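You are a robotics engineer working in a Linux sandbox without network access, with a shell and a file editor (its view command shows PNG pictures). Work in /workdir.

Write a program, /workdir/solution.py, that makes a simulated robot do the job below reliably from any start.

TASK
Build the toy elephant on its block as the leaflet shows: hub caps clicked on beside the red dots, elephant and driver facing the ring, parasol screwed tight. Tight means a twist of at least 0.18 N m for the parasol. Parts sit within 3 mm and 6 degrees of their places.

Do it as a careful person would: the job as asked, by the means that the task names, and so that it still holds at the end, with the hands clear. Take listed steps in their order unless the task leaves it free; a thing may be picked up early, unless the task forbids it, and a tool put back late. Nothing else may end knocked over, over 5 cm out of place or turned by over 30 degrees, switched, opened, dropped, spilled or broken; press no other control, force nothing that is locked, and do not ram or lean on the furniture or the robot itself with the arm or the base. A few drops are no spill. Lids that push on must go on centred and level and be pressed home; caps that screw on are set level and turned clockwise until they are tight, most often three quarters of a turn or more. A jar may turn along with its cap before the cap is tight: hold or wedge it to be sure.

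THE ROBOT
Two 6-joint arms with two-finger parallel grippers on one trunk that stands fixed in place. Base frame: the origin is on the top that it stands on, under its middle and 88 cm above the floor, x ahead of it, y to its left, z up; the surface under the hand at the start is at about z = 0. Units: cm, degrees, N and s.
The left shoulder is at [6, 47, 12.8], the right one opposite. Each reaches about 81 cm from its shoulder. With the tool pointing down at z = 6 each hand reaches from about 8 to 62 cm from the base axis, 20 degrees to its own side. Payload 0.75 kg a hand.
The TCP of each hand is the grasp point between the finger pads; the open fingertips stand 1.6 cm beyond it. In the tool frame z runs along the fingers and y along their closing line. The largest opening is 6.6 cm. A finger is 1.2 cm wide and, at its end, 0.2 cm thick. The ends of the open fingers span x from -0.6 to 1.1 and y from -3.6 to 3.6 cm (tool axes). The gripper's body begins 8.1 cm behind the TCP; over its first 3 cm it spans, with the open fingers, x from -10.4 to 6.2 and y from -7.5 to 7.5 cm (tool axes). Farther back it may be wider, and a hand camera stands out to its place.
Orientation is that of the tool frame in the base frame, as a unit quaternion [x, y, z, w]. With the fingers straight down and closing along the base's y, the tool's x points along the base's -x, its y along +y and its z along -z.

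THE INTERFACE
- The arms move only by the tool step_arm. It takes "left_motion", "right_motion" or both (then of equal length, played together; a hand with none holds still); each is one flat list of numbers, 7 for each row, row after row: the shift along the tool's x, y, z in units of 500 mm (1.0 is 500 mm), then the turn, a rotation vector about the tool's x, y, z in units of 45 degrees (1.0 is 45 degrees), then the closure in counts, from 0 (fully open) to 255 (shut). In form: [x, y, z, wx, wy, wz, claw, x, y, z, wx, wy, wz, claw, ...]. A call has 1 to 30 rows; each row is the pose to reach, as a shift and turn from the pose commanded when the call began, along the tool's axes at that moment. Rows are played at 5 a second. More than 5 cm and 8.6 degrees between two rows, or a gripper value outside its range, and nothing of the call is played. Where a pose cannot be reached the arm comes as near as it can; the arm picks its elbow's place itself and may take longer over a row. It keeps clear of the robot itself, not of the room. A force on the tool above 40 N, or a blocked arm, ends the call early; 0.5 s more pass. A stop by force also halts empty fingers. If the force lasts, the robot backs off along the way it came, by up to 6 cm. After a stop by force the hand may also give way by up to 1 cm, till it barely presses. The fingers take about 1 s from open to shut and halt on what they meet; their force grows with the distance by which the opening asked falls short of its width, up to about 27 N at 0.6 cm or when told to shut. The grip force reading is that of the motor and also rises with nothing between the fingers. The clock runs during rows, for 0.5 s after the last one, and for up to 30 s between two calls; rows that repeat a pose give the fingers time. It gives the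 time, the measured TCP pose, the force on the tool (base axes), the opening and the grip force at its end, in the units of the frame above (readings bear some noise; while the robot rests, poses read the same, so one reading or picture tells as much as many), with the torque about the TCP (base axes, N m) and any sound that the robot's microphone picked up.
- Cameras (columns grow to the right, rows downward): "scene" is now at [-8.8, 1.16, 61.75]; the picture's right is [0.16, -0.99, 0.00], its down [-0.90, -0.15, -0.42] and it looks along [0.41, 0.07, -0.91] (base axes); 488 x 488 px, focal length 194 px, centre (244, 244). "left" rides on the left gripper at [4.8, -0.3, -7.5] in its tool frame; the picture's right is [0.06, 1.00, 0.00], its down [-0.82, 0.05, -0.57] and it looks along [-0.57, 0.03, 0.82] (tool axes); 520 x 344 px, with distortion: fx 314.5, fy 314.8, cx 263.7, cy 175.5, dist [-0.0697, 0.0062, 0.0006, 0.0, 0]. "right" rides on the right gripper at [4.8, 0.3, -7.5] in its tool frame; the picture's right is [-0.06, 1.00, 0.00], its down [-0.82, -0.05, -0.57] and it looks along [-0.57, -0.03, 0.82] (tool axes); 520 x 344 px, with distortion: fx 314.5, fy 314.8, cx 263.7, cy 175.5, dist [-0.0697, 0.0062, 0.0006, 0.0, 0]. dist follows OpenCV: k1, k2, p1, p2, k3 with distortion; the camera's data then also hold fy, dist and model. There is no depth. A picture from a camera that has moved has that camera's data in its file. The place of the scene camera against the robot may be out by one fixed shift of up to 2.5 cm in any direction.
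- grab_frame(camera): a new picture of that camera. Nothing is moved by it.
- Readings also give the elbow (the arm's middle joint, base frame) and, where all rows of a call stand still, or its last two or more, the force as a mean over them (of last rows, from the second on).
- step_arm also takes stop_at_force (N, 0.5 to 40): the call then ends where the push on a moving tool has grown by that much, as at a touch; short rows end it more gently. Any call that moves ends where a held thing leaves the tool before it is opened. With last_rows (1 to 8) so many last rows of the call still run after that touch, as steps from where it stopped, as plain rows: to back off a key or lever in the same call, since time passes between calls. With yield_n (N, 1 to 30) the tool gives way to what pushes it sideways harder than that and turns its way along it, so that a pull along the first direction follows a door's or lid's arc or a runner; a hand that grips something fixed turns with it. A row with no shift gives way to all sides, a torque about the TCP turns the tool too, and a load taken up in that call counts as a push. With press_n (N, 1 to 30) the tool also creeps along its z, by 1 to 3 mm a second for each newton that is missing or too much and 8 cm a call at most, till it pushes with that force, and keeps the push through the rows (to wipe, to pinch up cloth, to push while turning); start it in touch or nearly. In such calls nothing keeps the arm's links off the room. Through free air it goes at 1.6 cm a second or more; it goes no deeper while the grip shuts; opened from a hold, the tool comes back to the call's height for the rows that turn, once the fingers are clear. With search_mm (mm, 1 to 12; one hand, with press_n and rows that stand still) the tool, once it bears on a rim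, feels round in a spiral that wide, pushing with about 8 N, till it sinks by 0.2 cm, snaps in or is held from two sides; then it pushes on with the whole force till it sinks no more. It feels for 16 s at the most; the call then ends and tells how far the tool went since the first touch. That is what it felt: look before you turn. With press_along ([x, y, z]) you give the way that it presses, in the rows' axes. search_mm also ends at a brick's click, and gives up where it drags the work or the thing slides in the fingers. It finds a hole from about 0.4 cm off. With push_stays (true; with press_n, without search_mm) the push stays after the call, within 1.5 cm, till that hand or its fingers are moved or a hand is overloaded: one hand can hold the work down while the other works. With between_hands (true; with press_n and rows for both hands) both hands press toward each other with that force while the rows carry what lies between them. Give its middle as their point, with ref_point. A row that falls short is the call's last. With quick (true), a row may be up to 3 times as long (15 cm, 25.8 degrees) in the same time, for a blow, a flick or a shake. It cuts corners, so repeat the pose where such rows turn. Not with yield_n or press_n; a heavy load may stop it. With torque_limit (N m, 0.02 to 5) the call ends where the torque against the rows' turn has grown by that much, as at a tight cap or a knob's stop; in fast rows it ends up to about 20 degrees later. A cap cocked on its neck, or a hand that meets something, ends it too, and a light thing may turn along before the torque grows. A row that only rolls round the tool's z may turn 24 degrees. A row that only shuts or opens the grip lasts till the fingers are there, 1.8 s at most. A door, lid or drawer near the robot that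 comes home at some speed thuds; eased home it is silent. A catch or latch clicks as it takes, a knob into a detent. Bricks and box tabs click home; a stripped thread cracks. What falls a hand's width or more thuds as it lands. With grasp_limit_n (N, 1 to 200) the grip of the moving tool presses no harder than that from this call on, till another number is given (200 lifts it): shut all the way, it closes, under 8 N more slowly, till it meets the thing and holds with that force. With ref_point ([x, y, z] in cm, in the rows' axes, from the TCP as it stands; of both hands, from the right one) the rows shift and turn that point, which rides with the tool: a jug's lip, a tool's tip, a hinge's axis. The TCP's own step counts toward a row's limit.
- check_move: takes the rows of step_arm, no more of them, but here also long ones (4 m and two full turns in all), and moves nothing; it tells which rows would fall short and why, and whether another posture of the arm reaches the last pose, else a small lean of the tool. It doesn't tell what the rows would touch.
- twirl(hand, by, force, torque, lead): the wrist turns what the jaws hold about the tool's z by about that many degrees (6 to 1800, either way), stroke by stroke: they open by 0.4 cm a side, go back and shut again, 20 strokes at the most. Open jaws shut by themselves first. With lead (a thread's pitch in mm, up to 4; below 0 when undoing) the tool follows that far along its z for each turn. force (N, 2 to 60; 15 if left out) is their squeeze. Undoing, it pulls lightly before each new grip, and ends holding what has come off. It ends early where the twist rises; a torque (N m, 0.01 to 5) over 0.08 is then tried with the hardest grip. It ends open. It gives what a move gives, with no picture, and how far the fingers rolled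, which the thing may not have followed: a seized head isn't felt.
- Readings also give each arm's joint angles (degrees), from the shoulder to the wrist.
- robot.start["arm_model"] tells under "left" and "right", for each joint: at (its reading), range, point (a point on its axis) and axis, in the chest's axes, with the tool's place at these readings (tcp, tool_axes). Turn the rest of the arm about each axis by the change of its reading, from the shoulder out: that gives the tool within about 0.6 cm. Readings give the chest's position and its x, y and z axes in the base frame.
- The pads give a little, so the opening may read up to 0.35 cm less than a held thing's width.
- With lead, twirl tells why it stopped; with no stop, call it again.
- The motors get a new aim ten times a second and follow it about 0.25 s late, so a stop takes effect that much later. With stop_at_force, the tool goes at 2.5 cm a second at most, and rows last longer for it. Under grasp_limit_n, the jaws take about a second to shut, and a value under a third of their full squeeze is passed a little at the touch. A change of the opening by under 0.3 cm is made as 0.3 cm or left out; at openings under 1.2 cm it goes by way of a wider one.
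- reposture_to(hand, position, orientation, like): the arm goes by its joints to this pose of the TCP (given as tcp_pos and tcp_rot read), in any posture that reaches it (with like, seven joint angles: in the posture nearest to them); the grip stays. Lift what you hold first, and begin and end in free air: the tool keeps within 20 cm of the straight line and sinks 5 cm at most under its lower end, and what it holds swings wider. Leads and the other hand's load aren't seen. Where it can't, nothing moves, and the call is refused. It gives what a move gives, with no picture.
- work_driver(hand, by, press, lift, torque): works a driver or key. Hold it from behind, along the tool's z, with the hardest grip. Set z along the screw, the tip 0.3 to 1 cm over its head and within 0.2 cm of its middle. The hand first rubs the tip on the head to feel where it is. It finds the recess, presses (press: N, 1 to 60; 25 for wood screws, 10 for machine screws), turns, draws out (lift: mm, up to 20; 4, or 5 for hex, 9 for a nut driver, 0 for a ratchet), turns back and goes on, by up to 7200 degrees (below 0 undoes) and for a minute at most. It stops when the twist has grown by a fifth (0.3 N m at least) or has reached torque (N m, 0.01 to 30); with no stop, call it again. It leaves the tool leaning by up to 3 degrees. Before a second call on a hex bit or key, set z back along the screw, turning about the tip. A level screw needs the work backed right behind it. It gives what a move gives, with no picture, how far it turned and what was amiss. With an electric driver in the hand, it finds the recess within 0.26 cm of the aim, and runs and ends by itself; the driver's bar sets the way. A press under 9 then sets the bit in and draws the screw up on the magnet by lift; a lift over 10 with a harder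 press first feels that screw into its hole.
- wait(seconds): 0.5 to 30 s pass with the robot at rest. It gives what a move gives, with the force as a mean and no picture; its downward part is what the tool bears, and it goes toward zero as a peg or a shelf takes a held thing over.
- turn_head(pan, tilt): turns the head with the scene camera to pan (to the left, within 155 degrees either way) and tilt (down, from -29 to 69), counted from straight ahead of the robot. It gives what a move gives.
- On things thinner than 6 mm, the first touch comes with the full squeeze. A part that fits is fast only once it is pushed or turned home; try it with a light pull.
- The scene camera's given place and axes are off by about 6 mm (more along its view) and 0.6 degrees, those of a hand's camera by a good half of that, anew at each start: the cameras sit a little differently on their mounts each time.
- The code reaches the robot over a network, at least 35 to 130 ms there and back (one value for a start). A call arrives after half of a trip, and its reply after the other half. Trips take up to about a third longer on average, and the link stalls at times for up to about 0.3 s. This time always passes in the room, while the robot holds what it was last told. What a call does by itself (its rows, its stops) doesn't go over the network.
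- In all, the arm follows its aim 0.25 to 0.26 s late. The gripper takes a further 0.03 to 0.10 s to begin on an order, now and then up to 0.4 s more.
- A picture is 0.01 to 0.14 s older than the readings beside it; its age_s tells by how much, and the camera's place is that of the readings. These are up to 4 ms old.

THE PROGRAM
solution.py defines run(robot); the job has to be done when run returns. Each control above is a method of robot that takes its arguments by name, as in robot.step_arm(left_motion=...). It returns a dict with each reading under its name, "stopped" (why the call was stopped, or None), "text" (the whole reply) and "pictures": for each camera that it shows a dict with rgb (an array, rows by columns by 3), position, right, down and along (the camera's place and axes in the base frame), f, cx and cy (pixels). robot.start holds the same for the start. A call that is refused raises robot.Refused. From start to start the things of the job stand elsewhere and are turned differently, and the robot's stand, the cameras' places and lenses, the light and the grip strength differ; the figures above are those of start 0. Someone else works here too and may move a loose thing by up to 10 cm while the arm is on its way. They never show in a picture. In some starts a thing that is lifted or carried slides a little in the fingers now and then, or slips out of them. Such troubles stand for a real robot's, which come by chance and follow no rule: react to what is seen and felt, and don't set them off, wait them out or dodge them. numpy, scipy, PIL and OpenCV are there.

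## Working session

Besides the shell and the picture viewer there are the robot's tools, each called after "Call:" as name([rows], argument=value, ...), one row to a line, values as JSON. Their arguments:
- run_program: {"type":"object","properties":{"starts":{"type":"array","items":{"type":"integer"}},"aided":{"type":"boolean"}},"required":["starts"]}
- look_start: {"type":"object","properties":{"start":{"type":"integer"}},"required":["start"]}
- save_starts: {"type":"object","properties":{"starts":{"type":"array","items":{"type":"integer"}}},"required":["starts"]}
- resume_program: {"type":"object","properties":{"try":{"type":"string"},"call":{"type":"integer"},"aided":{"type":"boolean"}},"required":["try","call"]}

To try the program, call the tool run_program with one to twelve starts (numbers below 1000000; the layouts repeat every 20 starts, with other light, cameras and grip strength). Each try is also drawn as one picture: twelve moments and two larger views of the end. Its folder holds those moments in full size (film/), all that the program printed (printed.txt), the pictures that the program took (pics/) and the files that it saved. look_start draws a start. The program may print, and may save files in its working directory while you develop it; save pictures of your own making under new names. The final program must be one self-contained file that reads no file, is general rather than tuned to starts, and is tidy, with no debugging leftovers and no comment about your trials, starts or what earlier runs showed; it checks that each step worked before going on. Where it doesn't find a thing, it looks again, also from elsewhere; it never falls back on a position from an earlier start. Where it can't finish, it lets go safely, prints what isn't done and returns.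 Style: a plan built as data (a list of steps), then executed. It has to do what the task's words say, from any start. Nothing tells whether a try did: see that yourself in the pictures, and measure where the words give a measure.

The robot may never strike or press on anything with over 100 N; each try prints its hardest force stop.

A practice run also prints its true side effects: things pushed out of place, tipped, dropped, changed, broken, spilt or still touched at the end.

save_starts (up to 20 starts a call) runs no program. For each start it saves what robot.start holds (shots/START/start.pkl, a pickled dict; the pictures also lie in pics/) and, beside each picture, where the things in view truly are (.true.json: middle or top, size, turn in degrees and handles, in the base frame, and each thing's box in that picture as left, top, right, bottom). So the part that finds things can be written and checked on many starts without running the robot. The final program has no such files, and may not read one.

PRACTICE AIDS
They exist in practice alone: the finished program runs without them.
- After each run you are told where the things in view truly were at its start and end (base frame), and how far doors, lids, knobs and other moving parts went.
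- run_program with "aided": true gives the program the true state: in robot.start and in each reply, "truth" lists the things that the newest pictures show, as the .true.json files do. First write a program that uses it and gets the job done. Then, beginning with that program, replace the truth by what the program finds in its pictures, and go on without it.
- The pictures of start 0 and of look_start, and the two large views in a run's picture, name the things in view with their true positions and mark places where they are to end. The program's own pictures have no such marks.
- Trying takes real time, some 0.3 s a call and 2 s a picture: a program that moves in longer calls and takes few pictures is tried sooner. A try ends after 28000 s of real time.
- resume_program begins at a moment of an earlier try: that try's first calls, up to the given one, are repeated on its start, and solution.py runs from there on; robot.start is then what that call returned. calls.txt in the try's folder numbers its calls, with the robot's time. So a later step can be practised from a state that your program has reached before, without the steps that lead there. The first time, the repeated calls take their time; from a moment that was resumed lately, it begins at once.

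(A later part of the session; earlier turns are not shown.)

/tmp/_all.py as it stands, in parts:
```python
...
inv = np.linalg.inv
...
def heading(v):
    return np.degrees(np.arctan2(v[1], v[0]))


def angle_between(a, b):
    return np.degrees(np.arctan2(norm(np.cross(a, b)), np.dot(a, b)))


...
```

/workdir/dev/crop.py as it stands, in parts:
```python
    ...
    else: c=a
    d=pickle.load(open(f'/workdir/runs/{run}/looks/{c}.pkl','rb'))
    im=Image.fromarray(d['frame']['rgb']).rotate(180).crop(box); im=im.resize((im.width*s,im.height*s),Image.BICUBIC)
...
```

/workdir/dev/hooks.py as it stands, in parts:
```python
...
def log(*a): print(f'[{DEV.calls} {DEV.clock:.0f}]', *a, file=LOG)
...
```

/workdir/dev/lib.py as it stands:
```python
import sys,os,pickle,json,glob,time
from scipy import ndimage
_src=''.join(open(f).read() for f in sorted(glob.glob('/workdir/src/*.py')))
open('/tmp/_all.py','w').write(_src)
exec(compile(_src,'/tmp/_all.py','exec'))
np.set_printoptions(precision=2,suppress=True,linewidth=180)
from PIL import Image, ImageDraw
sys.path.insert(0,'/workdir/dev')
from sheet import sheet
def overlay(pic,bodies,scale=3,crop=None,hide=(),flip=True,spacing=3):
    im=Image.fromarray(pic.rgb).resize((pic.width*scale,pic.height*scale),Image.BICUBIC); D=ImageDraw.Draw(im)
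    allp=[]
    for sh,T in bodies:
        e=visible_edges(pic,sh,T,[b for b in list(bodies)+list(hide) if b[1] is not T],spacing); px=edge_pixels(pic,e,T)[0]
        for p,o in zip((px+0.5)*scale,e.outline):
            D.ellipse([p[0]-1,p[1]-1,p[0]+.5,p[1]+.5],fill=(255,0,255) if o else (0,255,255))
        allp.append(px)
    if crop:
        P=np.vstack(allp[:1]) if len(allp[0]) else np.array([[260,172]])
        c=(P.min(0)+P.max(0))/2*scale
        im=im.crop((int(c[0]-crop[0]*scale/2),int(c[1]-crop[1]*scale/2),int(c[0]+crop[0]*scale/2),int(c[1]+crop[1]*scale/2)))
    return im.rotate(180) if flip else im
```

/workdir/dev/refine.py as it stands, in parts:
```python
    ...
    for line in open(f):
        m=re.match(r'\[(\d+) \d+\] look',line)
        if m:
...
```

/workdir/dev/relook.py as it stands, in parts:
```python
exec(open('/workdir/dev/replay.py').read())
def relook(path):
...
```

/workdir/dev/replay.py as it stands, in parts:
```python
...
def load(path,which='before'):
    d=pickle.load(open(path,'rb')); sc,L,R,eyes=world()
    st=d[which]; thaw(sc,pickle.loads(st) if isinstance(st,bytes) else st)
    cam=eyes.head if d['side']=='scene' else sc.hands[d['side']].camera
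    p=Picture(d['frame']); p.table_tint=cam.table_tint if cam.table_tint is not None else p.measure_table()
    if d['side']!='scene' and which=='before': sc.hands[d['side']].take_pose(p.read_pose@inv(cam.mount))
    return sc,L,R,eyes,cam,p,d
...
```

```bash
cd /workdir; tail -42 runs/048_start105/log.txt | grep -v "move" | cut -c1-260; cat dev/x_tw2.py; sed -n 95,116p src/c_models.py; sed -n 130,140p src/c_models.py
```

```text
[801 1588] DONE parasol [-0.03  0.08  0.82]
[801 1588] STATE 11
[803 1594] headfit rest 0.75/137
[803 1594] headfit rack 0.77/206
[803 1594] headfit holder 0.74/36
[803 1594] INSPECT front axle True [0.04 0.07 0.45]
[803 1594] INSPECT rear axle True [0.07 0.1  0.58]
[805 1600] look right cart:0.73/211 elephant:0.56/446 front_axle:0.65/18? block:0.73/56 rear_axle:0.00/2? front_wheel:0.67/121 holder:0.00/7? rear_wheel:0.75/41 saddle:0.43/73 front_cap:0.76/53 rear_cap:0.67/39 cpu 0.4
[805 1600]     tip left -0.03 aside [ 0.07  0.03 -0.  ] rot [-0.41 -0.67  0.  ]
[805 1600] INSPECT front wheel True [0.15 0.08 0.82]
[807 1605] look right cart:0.74/223 elephant:0.51/138 front_axle:0.00/2? block:0.72/155 saddle:0.24/244! rear_axle:0.00/1? front_wheel:0.64/221 rear_wheel:0.66/154 front_cap:0.64/89 seat:0.26/55! rear_cap:0.68/64 cpu 0.4
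[807 1605]     tip left -0.03 aside [ 0.07  0.03 -0.  ] rot [-0.37 -0.62  0.01]
[807 1605] INSPECT rear wheel True [0.13 0.11 1.54]
[809 1610] look right cart:0.73/171 elephant:0.49/287 front_axle:0.00/1? block:0.67/61 rear_axle:0.00/0? front_wheel:0.67/133 holder:0.00/8? rear_wheel:0.70/70 saddle:0.37/63! front_cap:0.68/57 rear_cap:0.70/42 cpu 0.3
[809 1610]     tip left -0.03 aside [ 0.07  0.03 -0.  ] rot [-0.35 -0.6   0.02]
[809 1610] INSPECT front cap True [0.06 0.04 1.3 ]
[812 1619] look right cart:0.75/137 rear_axle:0.71/31 rack:0.71/96 block:0.73/80 rest:0.71/134 elephant:0.66/234 front_axle:0.00/0? rear_wheel:0.67/151 front_wheel:0.63/104 saddle:0.37/94! rear_cap:0.67/64 front_cap:0.66/47 cpu 0.3
[812 1619]     tip left -0.03 aside [ 0.07  0.03 -0.  ] rot [-0.37 -0.54  0.02]
[812 1619] INSPECT rear cap True [0.08 0.04 0.51]
[814 1623] look right cart:0.76/149 elephant:0.67/325 rear_axle:0.78/71 block:0.72/108 parasol:0.80/160 front_axle:0.00/0? rack:0.70/422 saddle:0.51/178 rear_wheel:0.67/164 seat:0.69/161 driver:0.72/86 front_wheel:0.60/111 rear_cap:0.67/66 front_cap:0.64/48 cp
[814 1623]     tip left 0.03 aside [ 0.08  0.03 -0.  ] rot [-0.3  -0.51  0.02]
[814 1623] INSPECT elephant True [-0.04  0.06  1.22]
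[814 1623] INSPECT saddle True [0.02 0.1  2.92]
[814 1623] INSPECT seat True [0.01 0.17 0.64]
[816 1626] look right elephant:0.64/315 parasol:0.78/199 rest:0.69/257 saddle:0.76/238 front_axle:0.00/0? cart:0.73/73 seat:0.76/177 driver:0.67/122 rack:0.78/112 front_wheel:0.58/53 cpu 0.4
[816 1626]     tip left 0.03 aside [ 0.09  0.04 -0.  ] rot [-0.25 -0.44  0.03]
[816 1626] INSPECT driver True [-0.01  0.02  0.33]
[818 1629] look right elephant:0.65/321 cart:0.76/109 rest:0.71/256 parasol:0.78/162 saddle:0.72/171 front_axle:0.00/0? rear_axle:0.74/49 seat:0.75/137 block:0.74/12? driver:0.69/99 front_wheel:0.60/79 front_cap:0.61/27 cpu 0.3
[818 1629]     tip left 0.04 aside [ 0.1   0.04 -0.  ] rot [-0.05 -0.34  0.28]
[818 1629] INSPECT parasol True [0.04 0.11 0.34]
[818 1629] STATE 12
[819 1636] END ['saddle'] cpu 82
_ob = begin
def begin(robot):
    b, k = _ob(robot); b.screwed = SCREWED
    return b, k
Builder.look_over = lambda self: True
        for x in (-2.5, 2.5):
            solids += [lathe([(0.87, 0), (0.87, 0.46), (0.78, 0.72), (0.83, 0.9), (0.72, 1.24), (0.82, 2.94),
                              (1.03, 4.65)], shift(x, 1.35 * side, 0), 16),
                       lathe([(0.24, -0.5), (0.29, -0.41), (0.29, 0)], shift(x, 1.35 * side, 0), 12)]
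    return solids


def saddle_solids():
    """From the lower end of its hole; the flaps hang down on either side of x."""
    half = np.array([(2.8, -2.93, 2.6, -2.93), (2.8, -1.04, 2.6, -1.15), (1.39, 0.23, 1.3, 0)])
    rings = [[(-2.0, v, w), (2.0, v, w), (2.0, y, z), (-2.0, y, z)]
             for y, z, v, w in np.vstack([half, half[::-1] * (-1, 1, -1, 1)])]
    return [loft(rings, RED), spot(0.34, shift(0, 0, 0.23), HOLE),
            *(box((-2.0, 2.6 * side, -3.2), (2.0, 2.8 * side, -2.93), weight=0.5) for side in (1, -1))]


def seat_solids():
    """From the middle of its underside."""
    return [lathe([(0.34, 0), (1.3, 0), (1.85, 0.32), (1.88, 1.7), (2.07, 1.77), (2.09, 1.97), (1.69, 1.97),
                   (1.68, 0.35), (0.34, 0.35)], sides=36, closed=True)]


def parasol_solids():
    """From the mouth of its sleeve."""
    return [lathe([(0.6, 0), (0.6, 1.37), (0.3, 1.78), (0.3, 4.78)], sides=16),
            lathe([(2.4, 4.78), (2.4, 5.62)], sides=36),
            lathe([(2.4, 5.62), (1.99, 6.05), (1.33, 6.49), (0.31, 6.76)], sides=36, colour=GREEN),
            lathe([(0.24, 6.76), (0.3, 7.25), (0.05, 7.85)], sides=12, weight=0.3)]


def hand_solids():
    """The gripper's rail, motor and cameras, in the tool's frame."""
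    return [box((-2.5, -7.5, -10.2), (2.5, 7.5, -7.2), colour=BLACK),
```

```bash
cd /workdir; for s in 100 101 103 104 105 106 107; do echo -n "$s: "; awk '/STEP parasol/{f=1} /DONE parasol/{f=0} f&&/tip left/{printf "%d ", $5*100}' runs/048_start$s/log.txt; echo; grep -h "DONE saddle\|DONE seat" runs/048_start$s/log.txt | cut -d']' -f2- | tr '\n' ' '; echo; done; awk '/STEP parasol/{f=1} /DONE parasol/{f=0} f&&/tip left/' runs/048_start105/log.txt | cut -c1-100 | awk 'NR%3==0'
```

```text
100: 338 165 121 93 121 118 51 49 50 48 47 47 46 45 44 41 39 36 34 31 28 25 22 20 16 12 10 8 
 DONE saddle [0.06 0.1  2.78]  DONE seat [0.07 0.17 0.38] 
101: 310 161 125 81 89 91 51 50 51 51 48 52 52 51 46 42 39 36 33 30 26 24 21 18 15 12 10 6 
 DONE saddle [0.02 0.19 3.05]  DONE seat [0.12 0.07 0.35] 
103: 302 164 120 42 44 41 43 44 45 43 41 38 35 33 28 27 25 23 19 17 12 10 8 
 DONE saddle [0.04 0.09 3.13]  DONE seat [0.07 0.15 0.6 ] 
104: 315 158 119 43 44 41 47 46 45 43 39 37 35 32 30 28 27 25 23 21 19 16 14 12 10 8 5 
 DONE saddle [0.08 0.12 3.03]  DONE seat [0.13 0.11 0.36] 
105: 292 162 122 76 123 120 82 80 47 46 42 42 40 42 42 42 39 35 32 28 27 24 22 20 19 16 13 11 9 7 5 2 0 -2 -2 -3 
 DONE saddle [0.06 0.08 2.83]  DONE seat [0.17 0.04 0.39] 
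106: 388 163 118 81 127 142 107 111 53 53 51 52 44 48 50 50 51 49 47 42 39 36 33 31 28 25 21 18 16 14 10 
 DONE saddle [0.06 0.07 3.56]  DONE seat [0.11 0.1  0.5 ] 
107: 304 160 123 50 53 52 52 50 49 44 39 37 34 31 27 25 23 20 17 14 11 7 4 
 DONE saddle [0.02 0.09 3.39]  DONE seat [0.14 0.14 0.96] 
[525 1006]     tip left 1.22 aside [-0.04 -0.    0.  ] rot [-0.16 -0.    0.41]
[534 1022]     tip left 1.20 aside [ 0.07  0.12 -0.  ] rot [0.34 0.05 0.04]
[539 1027]     tip left 0.47 aside [ 0.18 -0.09  0.  ] rot [ 0.06 -0.57 -0.97]
[543 1029]     tip left 0.42 aside [ 0.17 -0.02 -0.  ] rot [ 0.22 -0.09 -0.29]
[553 1051]     tip left 0.42 aside [ 0.12 -0.03 -0.  ] rot [-0.39 -0.06  0.06]
[581 1111]     tip left 0.35 aside [ 0.07 -0.   -0.  ] rot [-0.5  -0.23  0.11]
[614 1186]     tip left 0.27 aside [ 0.05  0.01 -0.  ] rot [-0.44 -0.45  0.1 ]
[646 1256]     tip left 0.20 aside [ 0.05  0.03 -0.  ] rot [-0.39 -0.59  0.06]
[676 1323]     tip left 0.13 aside [ 0.05  0.03 -0.  ] rot [-0.35 -0.64 -0.02]
[711 1399]     tip left 0.07 aside [ 0.06  0.02 -0.  ] rot [-0.35 -0.75 -0.03]
[746 1474]     tip left -0.00 aside [ 0.05  0.03 -0.  ] rot [-0.36 -0.69 -0.06]
[791 1568]     tip left -0.03 aside [ 0.07  0.03 -0.  ] rot [-0.43 -0.71 -0.  ]
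```

```bash
cd /workdir; cat > /tmp/t.py <<'EOF'
exec(open('/workdir/dev/replay.py').read())
import glob,re,os
for run in sorted(glob.glob('/workdir/runs/0[2-4]*')):
    try: L=open(run+'/log.txt').read()
    except: continue
    if 'STEP front axle' not in L or 'DONE parasol' not in L: continue
    seg=L[L.rindex('STEP parasol'):L.rindex('DONE parasol')]
    tw=[(int(a),float(b)) for a,b in re.findall(r'\[(\d+) \d+\] move .* TWIST (\S+)',seg)]
    if len(tw)<30: continue
    looks=[int(a) for a in re.findall(r'\[(\d+) \d+\] look',seg)]
    first=[l for l in looks if l>tw[0][0]]
    out=[]
    try:
        for c in (first[1],first[-1]):
            sc,Lh,Rh,eyes,cam,p,d=load(f'{run}/looks/{c}.pkl','after')
            E=inv(sc['elephant'].pose)
            for n,z in (('saddle',7.83),('seat',8.1),('parasol',8.45)):
                P=E@sc[n].pose; out.append('%s %4d %4d %4d t%.1f'%(n[:2],*(100*(P[:3,3]-(0,0,z))),angle_between(P[:3,2],Z))+(' y%4.1f'%((heading(P[:,0])+90)%180-90) if n=='saddle' else ''))
            out.append('||')
    except Exception as e: out=[repr(e)[:40]]
    t=np.array([b for a,b in tw]); n=len(t)
    print(run[14:],d['side'][0],n,'%.2f %.2f %.2f'%(np.median(t[:n//3]),np.median(t[-20:-6]),t[-1]),' '.join(out))
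EOF
python3 /tmp/t.py
```

```text
027_start23 l 74 0.03 0.04 0.41 sa    4    0    4 t0.8 y 0.1 se    2   -1    5 t0.8 pa   14    3   39 t1.4 || sa    4   -1    4 t0.8 y 0.1 se    0    0    6 t0.7 pa   12    7    5 t1.1 ||
031_start45 r 78 0.02 0.04 0.26 sa    9    2    5 t0.3 y 0.2 se   17   -6    5 t1.0 pa    9    5   37 t0.4 || sa    9    2    5 t0.3 y 0.1 se   18   -6    4 t1.0 pa    7    6    0 t0.6 ||
031_start46 r 74 0.06 0.04 0.33 sa    9    7    7 t0.6 y-0.0 se   15    7    6 t0.7 pa   11    1   47 t0.2 || sa    8    6    6 t0.6 y 0.1 se   16    6    6 t0.9 pa   17    6   15 t0.7 ||
031_start47 l 74 0.02 0.04 0.41 sa    6    0    4 t0.6 y 0.1 se    4   -3    2 t0.5 pa   13    1   36 t0.6 || sa    6    0    3 t0.7 y 0.1 se    4   -2    3 t0.4 pa   14   -3    0 t0.6 ||
031_start51 r 74 0.08 0.09 0.34 sa   12    2    3 t1.5 y 0.0 se    9    6    7 t1.1 pa    7   -1   42 t0.9 || sa   11    2    3 t1.8 y 0.0 se   10    4    7 t1.3 pa   11    3    9 t1.6 ||
034_start29 r 74 0.03 0.04 0.28 sa   21   -8    1 t0.5 y 0.6 se   14    2    3 t0.3 pa   11    4   38 t0.4 || sa   21   -6    2 t0.7 y 0.8 se   15    0    3 t0.4 pa   10    7    4 t0.4 ||
034_start30 r 63 -0.07 -0.02 0.21 sa   10    0    0 t0.5 y 0.0 se    8    1    2 t0.3 pa   13    4   36 t0.2 || sa   10    1    1 t0.6 y 0.0 se    6    2    4 t0.4 pa   12    5    8 t0.5 ||
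034_start34 r 75 0.03 0.00 0.49 sa    9    4    4 t0.5 y-0.2 se   10    1    4 t0.5 pa   10    4   39 t0.4 || sa    9    4    4 t0.5 y-0.3 se   10    1    5 t0.5 pa   14    7    6 t0.3 ||
034_start35 r 60 -0.04 -0.03 0.23 sa    9   -9    4 t0.3 y 0.7 se   13    5    4 t0.5 pa   13   -1   42 t0.4 || sa    8   -8    5 t0.4 y 0.7 se   12    4    5 t0.5 pa   15    0   15 t0.5 ||
034_start36 r 74 0.01 0.02 0.35 sa    9   -1    3 t0.5 y 0.2 se   13    3    4 t0.3 pa   13    0   39 t0.3 || sa    8    0    3 t0.6 y 0.2 se   10    2    6 t0.2 pa   15    0    7 t0.3 ||
034_start37 r 74 0.04 0.04 0.42 sa   12   -8    1 t0.5 y 0.5 se   22   -4    4 t0.3 pa   12    2   42 t0.5 || sa   12   -7    1 t0.5 y 0.5 se   21   -6    4 t0.5 pa   18    4   11 t0.6 ||
037_start20 l 74 0.07 0.09 0.38 sa    7   -6    2 t0.5 y 0.0 se    5    2    4 t0.6 pa   15   -3   39 t1.1 || sa    6   -7    2 t0.5 y 0.1 se    1    3    6 t0.3 pa   18   -2    5 t1.4 ||
037_start24 r 75 -0.03 -0.04 0.49 sa    9   -5    3 t0.5 y 0.2 se   11   -6    2 t0.4 pa   13    1   38 t0.5 || sa    7   -5    3 t0.7 y 0.3 se   10   -6    3 t0.4 pa   14    0    6 t0.5 ||
037_start27 l 74 0.06 0.04 0.26 sa    9    3    3 t0.5 y-0.4 se    6   -1    2 t0.6 pa   14    2   35 t0.4 || sa    9    2    3 t0.5 y-0.4 se    5    0    2 t0.4 pa   14    8    2 t0.6 ||
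037_start28 l 77 0.02 0.02 0.24 sa   15   -9    1 t1.7 y-0.4 se    4   -5    8 t1.1 pa   14   -1   40 t1.3 || sa   15  -10    1 t1.8 y-0.5 se    4   -5    8 t1.0 pa   16   -9    0 t1.6 ||
037_start32 r 74 0.03 0.02 0.37 sa    7    8    2 t0.5 y-0.1 se   11   -5    2 t0.6 pa   11    2   41 t0.4 || sa    7    8    2 t0.6 y-0.1 se   11   -6    3 t0.9 pa   14    0   10 t0.3 ||
037_start33 r 75 0.02 0.04 0.47 sa    9   -7    2 t0.4 y-0.1 se   12   -7    3 t0.3 pa   14    1   43 t0.5 || sa    8   -6    2 t0.5 y-0.1 se   12   -7    4 t0.7 pa   16   -4   11 t0.7 ||
037_start38 l 74 0.04 0.01 0.29 sa    8    6    1 t0.9 y-0.1 se    5   -1    7 t0.4 pa   17   -2   41 t1.1 || sa    9    5    0 t0.9 y-0.5 se    5   -1    8 t0.6 pa   18    2    6 t1.4 ||
037_start39 r 78 0.06 0.04 0.30 sa   12   -5    3 t0.5 y-0.2 se   12    2    4 t0.5 pa   13    0   43 t0.6 || sa   13   -4    3 t0.5 y 0.0 se   15    1    4 t1.0 pa   10    0    8 t1.1 ||
048_start100 l 80 0.11 0.09 0.65 sa    9    3    2 t0.4 y 2.6 se   12  -11    2 t0.1 pa   18   -5   41 t0.3 || sa    9    1    2 t0.3 y 2.6 se   10  -10    3 t0.3 pa   19   -4    7 t0.4 ||
048_start101 l 79 0.06 0.08 0.53 sa   17    7    5 t0.3 y 3.0 se    4    3    7 t0.3 pa   14    0   42 t0.9 || sa   15    6    4 t0.3 y 3.0 se    2    3    8 t0.3 pa   14    1    6 t0.7 ||
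048_start103 l 80 0.04 0.03 0.47 sa   10    0    4 t0.6 y 2.9 se   11   -8    5 t0.3 pa   18    0   41 t1.0 || sa    9    0    3 t0.6 y 2.9 se   10   -7    6 t0.2 pa   17    0    7 t0.9 ||
048_start104 r 80 0.00 -0.01 0.49 sa   10    6    1 t0.5 y 2.9 se    9    2    3 t0.2 pa   13    0   38 t0.2 || sa    9    6    2 t0.5 y 2.9 se    8    0    5 t0.4 pa   17    0    5 t0.4 ||
048_start105 r 102 -0.01 0.21 0.75 sa    9   -3    1 t0.4 y 2.9 se    9   -4    1 t0.5 pa    6    0   34 t0.6 || sa    9   -2    2 t0.4 y 2.8 se   15   -3    1 t0.7 pa    6    3   -3 t0.8 ||
048_start106 r 83 0.05 0.10 0.57 sa    5   -4    5 t0.7 y 3.3 se    7    2    6 t0.7 pa   12    0   49 t0.4 || sa    5   -4    6 t0.9 y 3.3 se    9    2    6 t1.0 pa    9   -3    9 t0.7 ||
048_start107 l 78 0.04 0.03 0.49 sa    6    4    5 t0.9 y 3.0 se    9   -6    4 t0.8 pa   15    0   39 t1.1 || sa    5    2    4 t0.8 y 2.8 se    7   -5    6 t0.9 pa   17    3    4 t1.5 ||
```

```bash
cd /workdir; sed -n 76,95p src/c_models.py; for r in 031_start45 037_start28 037_start39 048_start105 037_start24 037_start33 048_start104 048_start107; do echo "== $r"; tac runs/$r/log.txt | awk '{print} /STEP parasol/{exit}' | tac | awk '/tip left/{f=1} f&&/TWIST/{n++} n>=6{exit} f' | grep -v " look " | tail -19 | awk '/tip left/{printf "(%s %s %s) ", $5,$7,$8; next} /TWIST/{printf "T "; next} /move/{s=$0; sub(/.*err /,"",s); sub(/ at .* F/," F",s); sub(/ op.*/,"",s); gsub(/ +/," ",s); printf "%s; ", s; next} {printf "%s ", $3}'; echo; done
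```

```text
    """The leaning leaflet; it faces along -x."""
    return [prism([(-9.65, 0.8), (9.65, 0), (5.2, 26.5)], -21.0, 21.0, rx(90), colour=WHITE)]


def elephant_solids():
    """From the soles' level under the post; x points to the tail."""
    solids = [egg((2.06, 2.47, 4.27), shift(0.02, 0, 5.49) @ ry(90), 32),
              egg((1.7, 1.76, 1.85), shift(-5.03, 0, 6.54) @ ry(90)),
              lathe([(1.14, 7.4), (1.14, 7.83)]), lathe([(0.27, 7.83), (0.27, 9.35)], sides=12),
              lathe([(0.87, 7.9), (0.87, 8.4)], shift(-4.83, 0, 0)),
              box((-4.83 - 0.25, -0.25, 8.4), (-4.83 + 0.25, 0.25, 9.08)),
              hose([(-6.11, 0, 6.42), (-7.45, 0, 5.37), (-7.59, 0, 4.02), (-7.74, 0, 2.59), (-8.45, 0, 2.12),
                    (-9.08, 0, 2.35), (-9.44, 0, 3.21)], (1.04, 0.78, 0.62, 0.49, 0.38, 0.34, 0.31), weight=0.5),
              hose([(4.15, 0, 6.15), (4.85, 0, 5.2), (4.81, 0, 2.85)], (0.16, 0.17, 0.22), weight=0.3)]
    for side in (1, -1):
        solids += [egg((1.64, 1.18, 0.2), shift(-3.92, 2.16 * side, 6.32) @ rz(32.0 * side) @ ry(90) @ rx(90),
                       weight=0.5),
                   hose([(-6.09, 0.94 * side, 5.52), (-6.88, 1.23 * side, 4.77), (-7.81, 1.31 * side, 4.63)],
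                        (0.24, 0.19, 0.08), colour=WHITE, weight=0.3)]
        for x in (-2.5, 2.5):
== 031_start45
[ 0.13 -0.06 -0.3 ] F [-0.9 -0.1 -3.1]; [ 0.08 -0.01 -0.26] F [11. 11.9 5.4]; [ 0.05 -0.03 0.48] F [-2.9 -2.4 -3.2]; [ 0. -0.09 0.23] F [-10.2 -11.5 -8.2]; [-0.04 0.02 -0.15] F [-4.8 -6. -5.8]; grip T T T T T grip [ 0.11 -0.02 -0.17] F [11.4 13.3 7.5]; (0.41 [ 0.1) [ 0.05 -0.11 -0.23] F [-2.7 -3.8 -3.6]; [ 0.01 -0.09 -0.21] F [-6.3 -8. -7.4]; [ 0.06 -0.1 0.13] F [4.1 2.9 1.8]; [-0.01 -0.04 -0.06] F [11.6 12.9 6.9]; grip 
== 037_start28
[-0.02 0.04 -0.1 ] F [ 3. -3.3 0.4]; (0.44 [ 0.13) grip [-0.05 0.05 0.15] F [ 1.1 1.1 -2.1]; (0.43 [ 0.12) [ 0.04 -0.01 -0.05] F [-7.7 14.7 -9.7]; [ 0.08 -0.06 -0.14] F [-1.3 3.1 -4.5]; [ 0.05 -0.02 -0.07] F [ 2.2 -4.2 -0.4]; grip T T T T T grip [0.06 0.09 0.24] F [-0.5 1.8 -1.5]; (0.43 [ 0.14) [-0.06 0. -0.07] F [ 2.9 -4.9 0.5]; grip 
== 037_start39
[-0.03 -0.16 0.18] F [4. 7.4 3.6]; (0.50 [ 0.09) [-0.06 -0.09 0.07] F [-1.8 -4.5 -5. ]; (0.50 [ 0.09) grip [-0.05 -0.08 -0.05] F [-2.6 -4.5 -3.1]; (0.49 [ 0.1) [ 0. -0.01 0.21] F [-0.6 -1.8 -0.6]; [-0.02 0.02 0.1 ] F [ 5.8 11.2 5.5]; grip T T T T T grip [-0.13 0.03 -0.14] F [-3.1 -4.1 -5.7]; (0.46 [ 0.12) grip 
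== 048_start105
[-0.12 0.16 0.01] F [ 9.9 12.2 6.2]; (0.42 [ 0.11) [-0.04 0.06 0.1 ] F [-7.7 -9.1 -7.1]; [-0.09 0.04 0.08] F [ 9. 11.5 4.7]; [-0.01 0.01 -0.12] F [-3.7 -3.8 -5.1]; grip T T T T grip [-0.08 0.05 0.15] F [ 9.3 11.2 4.9]; (0.39 [ 0.09) [-0.08 -0.06 0.45] F [-1.2 -1.1 0.2]; [-0.08 0.02 -0.21] F [10.1 10.9 5.2]; [-0.01 -0.11 0.17] F [-1.8 -3. -2. ]; [-0.1 -0.04 -0.25] F [-6.7 -8.2 -6.9]; grip T 
== 037_start24
(0.44 [ 0.16) grip [ 0.14 -0.05 -0.14] F [6.9 7.9 2.9]; [ 0.07 0.04 -0.02] F [12.9 14.2 5.7]; (0.44 [ 0.15) [-0.03 -0.1 0.2 ] F [ -9.4 -10. -9.1]; [-0.01 -0.06 0.07] F [ -9.8 -10.5 -8.8]; [-0.07 0.04 0.09] F [ -9.9 -10.8 -8.6]; grip T T T T T grip [ 0.09 -0.04 0.11] F [7.4 7.4 4. ]; (0.43 [ 0.13) [0.09 0.04 0.01] F [11.6 12.4 6.7]; grip 
== 037_start33
[-0.12 -0.08 -0.19] F [-4.8 -8.1 -7.7]; [-0.12 0.02 0.13] F [-6.6 -8.7 -7.9]; [ 0.07 -0.01 0. ] F [ 0.5 -0.4 -2.2]; [-0.16 0.02 0.03] F [-1.5 -2.5 -3. ]; [ 0.02 -0.07 0.17] F [5.9 8.5 3.3]; [-0.01 -0. -0. ] F [-3.7 -6.2 -4.8]; grip T T T T T grip [-0.12 -0.02 0.12] F [-1.9 -2.6 -2. ]; (0.45 [ 0.14) [ 0.07 0. -0.11] F [4.4 6.7 3. ]; [ 0.02 0.1 -0.16] F [ 7.2 12.9 5.2]; [-0.03 0.05 0.05] F [ 8.2 14.1 7.2]; grip 
== 048_start104
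[ 0. -0.04 0.04] F [ -7.8 -10.7 -7.9]; [ 0.1 0.02 -0.08] F [5.8 6.9 3. ]; [0.01 0.03 0.13] F [10. 11.8 7.1]; [ 0.04 -0.15 -0.11] F [-4.2 -6.2 -6.8]; [ 0.07 -0.03 0.02] F [-3.2 -4.5 -4. ]; grip T T T T grip [-0.07 -0.12 0.15] F [ -8.9 -10. -7.9]; (0.43 [ 0.14) [ 0.04 -0.08 0.15] F [ 1. 0.4 -0.5]; [0.01 0.01 0.25] F [3.6 4.6 3. ]; [0.08 0. 0.15] F [7.5 8.4 3.7]; [ 0.05 0.05 -0.02] F [ 1.5 2.9 -1.9]; grip T 
== 048_start107
(0.52 [ 0.14) [-0.05 -0.11 -0.15] F [ 2.2 -5.4 1.3]; (0.50 [ 0.15) grip [-0.05 0. 0.01] F [ 0.2 -1.3 0.8]; (0.49 [ 0.14) grip T T T T T grip [ 0.16 -0.04 -0.47] F [ 9.4 -19.6 7.2]; (0.44 [ 0.15) [0.1 0.03 0.25] F [ 6.3 -11.3 6.4]; [-0.14 0.06 -0.4 ] F [-4.9 7.2 -5.9]; [-0.03 -0. 0.05] F [-0.9 3.7 -4.6]; grip 
```

```bash
cd /workdir; for r in runs/03[89]* runs/04[0-7]*; do echo "== $r"; head -c 900 $r/printed.txt; echo; grep TWIST $r/log.txt | awk '{for(i=1;i<=NF;i++) if($i=="TWIST") printf "%d ", $(i+1)*100}'; echo; done | cut -c1-700; cat dev/x_tw5.py
```

```text
== runs/038_start39
ution.py", line 2336, in g
    r = f(self, *a, **k)
  File "solution.py", line 2205, in carry_out
    self.screw(step)
    ~~~~~~~~~~^^^^^^
  File "solution.py", line 2445, in _screw
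    self.robot.grab_frame(camera=hand.side)
    ^^^^^^^^^^
AttributeError: 'Builder' object has no attribute 'robot'


10 9 5 
== runs/039_start39
undone [] calls 775

2 5 11 9 12 6 11 14 10 15 13 16 22 25 27 35 43 42 49 68 
== runs/040_start39
undone [] calls 770

7 5 4 14 7 9 13 6 12 11 20 16 22 23 19 26 26 27 35 41 
== runs/041_start39
undone [] calls 870

1 4 -2 -1 2 6 3 0 -2 -4 5 4 10 6 7 -4 3 5 8 3 4 3 5 9 5 0 2 10 3 11 1 4 7 9 8 5 12 10 13 5 4 9 7 8 12 9 7 13 9 9 11 6 8 9 13 3 11 10 6 15 8 6 12 9 8 5 8 10 11 7 3 3 7 11 10 9 13 22 30 33 55 67 
== runs/042_start39
undone ['saddle'] calls 806

6 5 8 7 10 12 7 7 6 11 14 15 18 27 26 33 40 48 56 
== runs/043_start39
undone ['saddle'] calls 893

6 10 5 14 10 5 10 9 9 11 19 25 28 28 30 30 36 45 56 72 82 92 71 77 108 93 71 100 90 62 64 112 81 85 92 59 113 82 88 95 87 71 105 73 107 85 72 99 60 112 
== runs/044_start39
100:0.01 200:0.08 300:0.04 400:0.09 500:0.05 600:0.11 700:0.07 800:0.04 900:0.05 1000:0.06 1100:0.03 1200:0.07 1300:0.06 1400:0.05 1440:0.02 1450:0.21 1460:0.10 1470:0.09 1480:0.10 1490:0.15 1500:0.20 1510:0.13 1520:0.22 1530:0.23 1540:0.17 1550:0.34 1560:0.35 1570:0.35 1580:0.46 1590:0.56 1600:0.73
undone [] calls 720

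1 8 4 9 5 11 7 4 5 6 3 7 6 5 2 21 10 9 10 15 20 13 22 23 17 34 35 35 46 56 73 
== runs/045_start39
0:free(18.93,10.03) 20:H(18.87,10.57) 40:H(18.70,10.50) 60:H(18.70,10.43) 80:H(18.60,10.33) 100:H(18.60,10.33) R 100:H(18.30,10.00) 150:H(18.40,10.13) 200:H(18.30,10.00) 180:H(18.40,10.13) 160:H(18.80,10.50) 140:H(18.27,10.00) 120:H(18.60,10.30) 100:H(18.77,10.50) R 80:H(18.40,10.07) 60:H(18.30,10.00) 40:H(18.30,10.00) 20:H(18.60,10.30) 0:H(18.40,10.03) R -20:free(18.53,10.03) -40:free(18.57,10.03) -60:free(18.67,10.03) -80:H(18.33,10.03) -100:free(18.60,10.03) R
undone ['parasol'] calls 686


== runs/046_start39

 18.30 18.27 18.27 70:H(18.30,10.00) 40:H(18.30,10.00) 10:free(18.77,10.03) -20:free(18.60,10.03) 
 18.27 18.27 18.27 70:H(18.30,10.00) 40:H(18.60,10.33) 10:free(18.60,10.03) -20:free(18.53,10.03) 
 18.30 18.27 18.27 70:H(18.30,10.00) 40:H(18.30,10.00) 10:free(19.03,10.03) -20:H(18.37,10.03) 
 18.33 18.27 18.27 70:H(18.30,10.00) 40:H(18.60,10.30) 10:free(18.63,10.03) -20:free(18.50,10.03) 
 18.30 18.27 18.27 70:H(18.30,10.00) 40:H(18.33,10.07) 10:free(18.60,10.03) -20:free(18.53,10.00) 
 18.33 18.30 18.27 70:H(18.30,10.00) 40:H(18.73,10.43) 10:free(18.70,10.03) -20:free(18.60,10.03)
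undone ['parasol'] calls 796


== runs/047_start39
first 1460:0.12 1480:0.11 1500:0.11 1520:0.15
again 1460:0.15 1480:0.17 1500:0.19 1520:0.23
[('saddle', [28.1, -2.1, 12.0]), ('d seat', [28.1, -2.0, 14.8]), ('arasol', [28.1, -2.1, 17.9])]
seat 1460:0.13 1480:0.15 1500:0.15 1520:0.20
[('saddle', [28.1, -2.0, 12.0]), ('d seat', [28.1, -2.0, 14.8]), ('arasol', [28.1, -2.0, 17.9])]
saddle 1460:0.12 1480:0.18 1500:0.16 1520:0.20
undone [] calls 827

12 11 11 15 2 15 17 19 23 -1 13 15 15 20 -3 12 18 16 20 -1 
def _screw(self, step):
    part = self.scene[step.part]
    def probe(tag):
        hold, arc = self.plan_strokes(part)
        hand, spin = hold.hand, rz(heading(part.local[:, 0])) @ hold.turned
        self.approach(part, hold)
        seat0 = self.seat_pose(step, self.misfit(step).left) @ spin
        at = lambda angles: hand.joints_to(np.array([seat0 @ rz(-a) @ hold.grip.pose for a in angles]))
        hand.grip(0); out = []
        if tag == 'first':
            hand.follow(at(range(2, 41, 2)), 0.8, free=False, force=-3 * Z); hand.relax(); hand.grip(FULL_OPENING)
            hand.follow(at(range(38, -1, -2))); hand.settle(hand.pose_at(at([0])[0]), within=0.12); hand.grip(0)
        for a in range(0, 80, 20):
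            hand.follow(at(range(a + 2, a + 21, 2)), 0.6, free=False, force=-3 * Z)
            out.append('%d:%.2f' % (1460 + a, hand.torque @ hand.tool.pose[:3, 2] / hand.tool.pose[2, 2]))
        hand.follow(at(range(78, -1, -2)), 0.6, free=False, force=-3 * Z)
        print(tag, *out)
        hand.relax(); hand.grip(FULL_OPENING)
        self.scene.loosen(self.scene["cart"], CART_PLAY * 9)
        hand.glide(hand.tool.pose @ shift(0, 0, -STAND_OFF), 0.25)
    def nudge_(name, d):
        thing = self.scene[name]
        hold = best_hold(thing, self.costs_at(thing, thing.pose, 0.1 * Z))
        self.approach(thing, hold); hand = hold.hand
        hand.grip(0, 6)
        hand.glide(shift(*d) @ hand.tool.pose, 0.1)
        hand.grip(hand.widest_opening(hand.tool.pose, hand.opening, 0.4, []))
        hand.glide(hand.tool.pose @ shift(0, 0, -STAND_OFF), 0.25)
        self.scene.loosen(self.scene["cart"], CART_PLAY * 9)
        T = hand.robot.grab_frame(camera=hand.side)['truth']; T = T['things'] if isinstance(T, dict) and 'things' in T else T
        if isinstance(T, dict): T = [t for v in T.values() for t in (v['things'] if isinstance(v, dict) else v)]
        print([(t['name'][-6:], t['centre']) for t in T if t['name'] in ('parasol', 'round seat', 'red saddle')])
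    probe('first'); probe('again')
    nudge_('seat', (0, -0.05, 0)); probe('seat')
    nudge_('saddle', (0, 0.03, 0)); probe('saddle')
Fitter.screw = _screw
Builder.look_over = lambda self: True
```

```bash
cd /workdir; awk '/STEP parasol/{f=1} f&&/TWIST/{n++} f&&/ look /{print $1,n}' runs/048_start105/log.txt | tail -16 | tr '\n' ';'; cat dev/x_tw4.py | head -30; ls runs/048_start105/states; python3 - <<'EOF'
import json,glob
f=glob.glob('/workdir/shots/0/pics/*true.json')[0]; print(open(f).read()[:600])
EOF
```

```text
[685 50;[697 54;[711 61;[724 65;[733 69;[746 76;[759 80;[775 90;[791 100;[805 102;[807 102;[809 102;[812 102;[814 102;[816 102;[818 102;def _screw(self, step):
    part = self.scene[step.part]
    hold, arc = self.plan_strokes(part)
    hand, spin = hold.hand, rz(heading(part.local[:, 0])) @ hold.turned
    self.approach(part, hold)
    seat0 = self.seat_pose(step, self.misfit(step).left) @ spin
    def at(angles, up=0.0):
        return hand.joints_to(np.array([shift(0, 0, up) @ seat0 @ rz(-a) @ hold.grip.pose for a in angles]))
    def truth():
        T = hand.robot.grab_frame(camera=hand.side)['truth']; T = T['things'] if isinstance(T, dict) and 'things' in T else T
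        if isinstance(T, dict): T = [t for v in T.values() for t in (v['things'] if isinstance(v, dict) else v)]
        g = lambda n: next(t for t in T if t['name'] == n)
        z = lambda t: (t['centre'][2] + sum(t['foot_top_z'])) / 3
        return z(g('parasol')), z(g('brass elephant')), g('parasol')['yaw'] - g('brass elephant')['yaw'], g('parasol')['tilt']
    S = dict(a=0, total=0, out=[])
    def turn(d, force=-3.0):
        a = S['a']; hand.follow(at(np.linspace(a, a + d, abs(d) // 2 + 1)[1:]), 0.8, free=False, force=force * Z)
        S['a'] += d; S['total'] += d
    def regrip(to):
        hand.relax(); hand.grip(FULL_OPENING)
        hand.follow(at(np.linspace(S['a'], to, abs(S['a'] - to) // 2 + 2)[1:])); S['a'] = to
        hand.settle(hand.pose_at(at([to])[0]), within=0.12); hand.grip(0)
    def pull():
        hand.follow(at([S['a']], 0.45), 0.15, free=False)
        p, e, y, t = truth()
        hand.follow(at([S['a']], -0.05), 0.15, free=False, force=-3 * Z)
        held = p - e < 8.4
        S['out'].append('%d:%s(%.2f,%.2f)' % (S['total'], 'H' if held else 'free', p, e))
        return held
    def note(t): S['out'].append(str(t))
0.pkl
1.pkl
10.pkl
11.pkl
12.pkl
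2.pkl
3.pkl
4.pkl
5.pkl
6.pkl
7.pkl
8.pkl
9.pkl
{"time_s": 0.0, "things": [{"name": "wheeled axle", "centre": [12.8, 26.4, 3.0], "size": [4.8, 4.8, 9.4], "yaw": 66.0, "tilt": 90, "foot_top_z": [0.6, 5.4], "box": [162, 232, 189, 253]}, {"name": "spoked wheel", "centre": [10.3, -12.8, 3.0], "size": [4.8, 4.8, 1.0], "yaw": -25.0, "tilt": 90, "foot_top_z": [0.5, 5.5], "box": [293, 265, 303, 279]}, {"name": "wheeled axle", "centre": [19.0, 23.6, 3.0], "size": [4.8, 4.8, 9.4], "yaw": 66.0, "tilt": 90, "foot_top_z": [0.6, 5.4], "box": [176, 218, 202, 237]}, {"name": "spoked wheel", "centre": [16.4, -15.7, 3.0], "size": [4.8, 4.8, 1.0], "yaw": -25.
```

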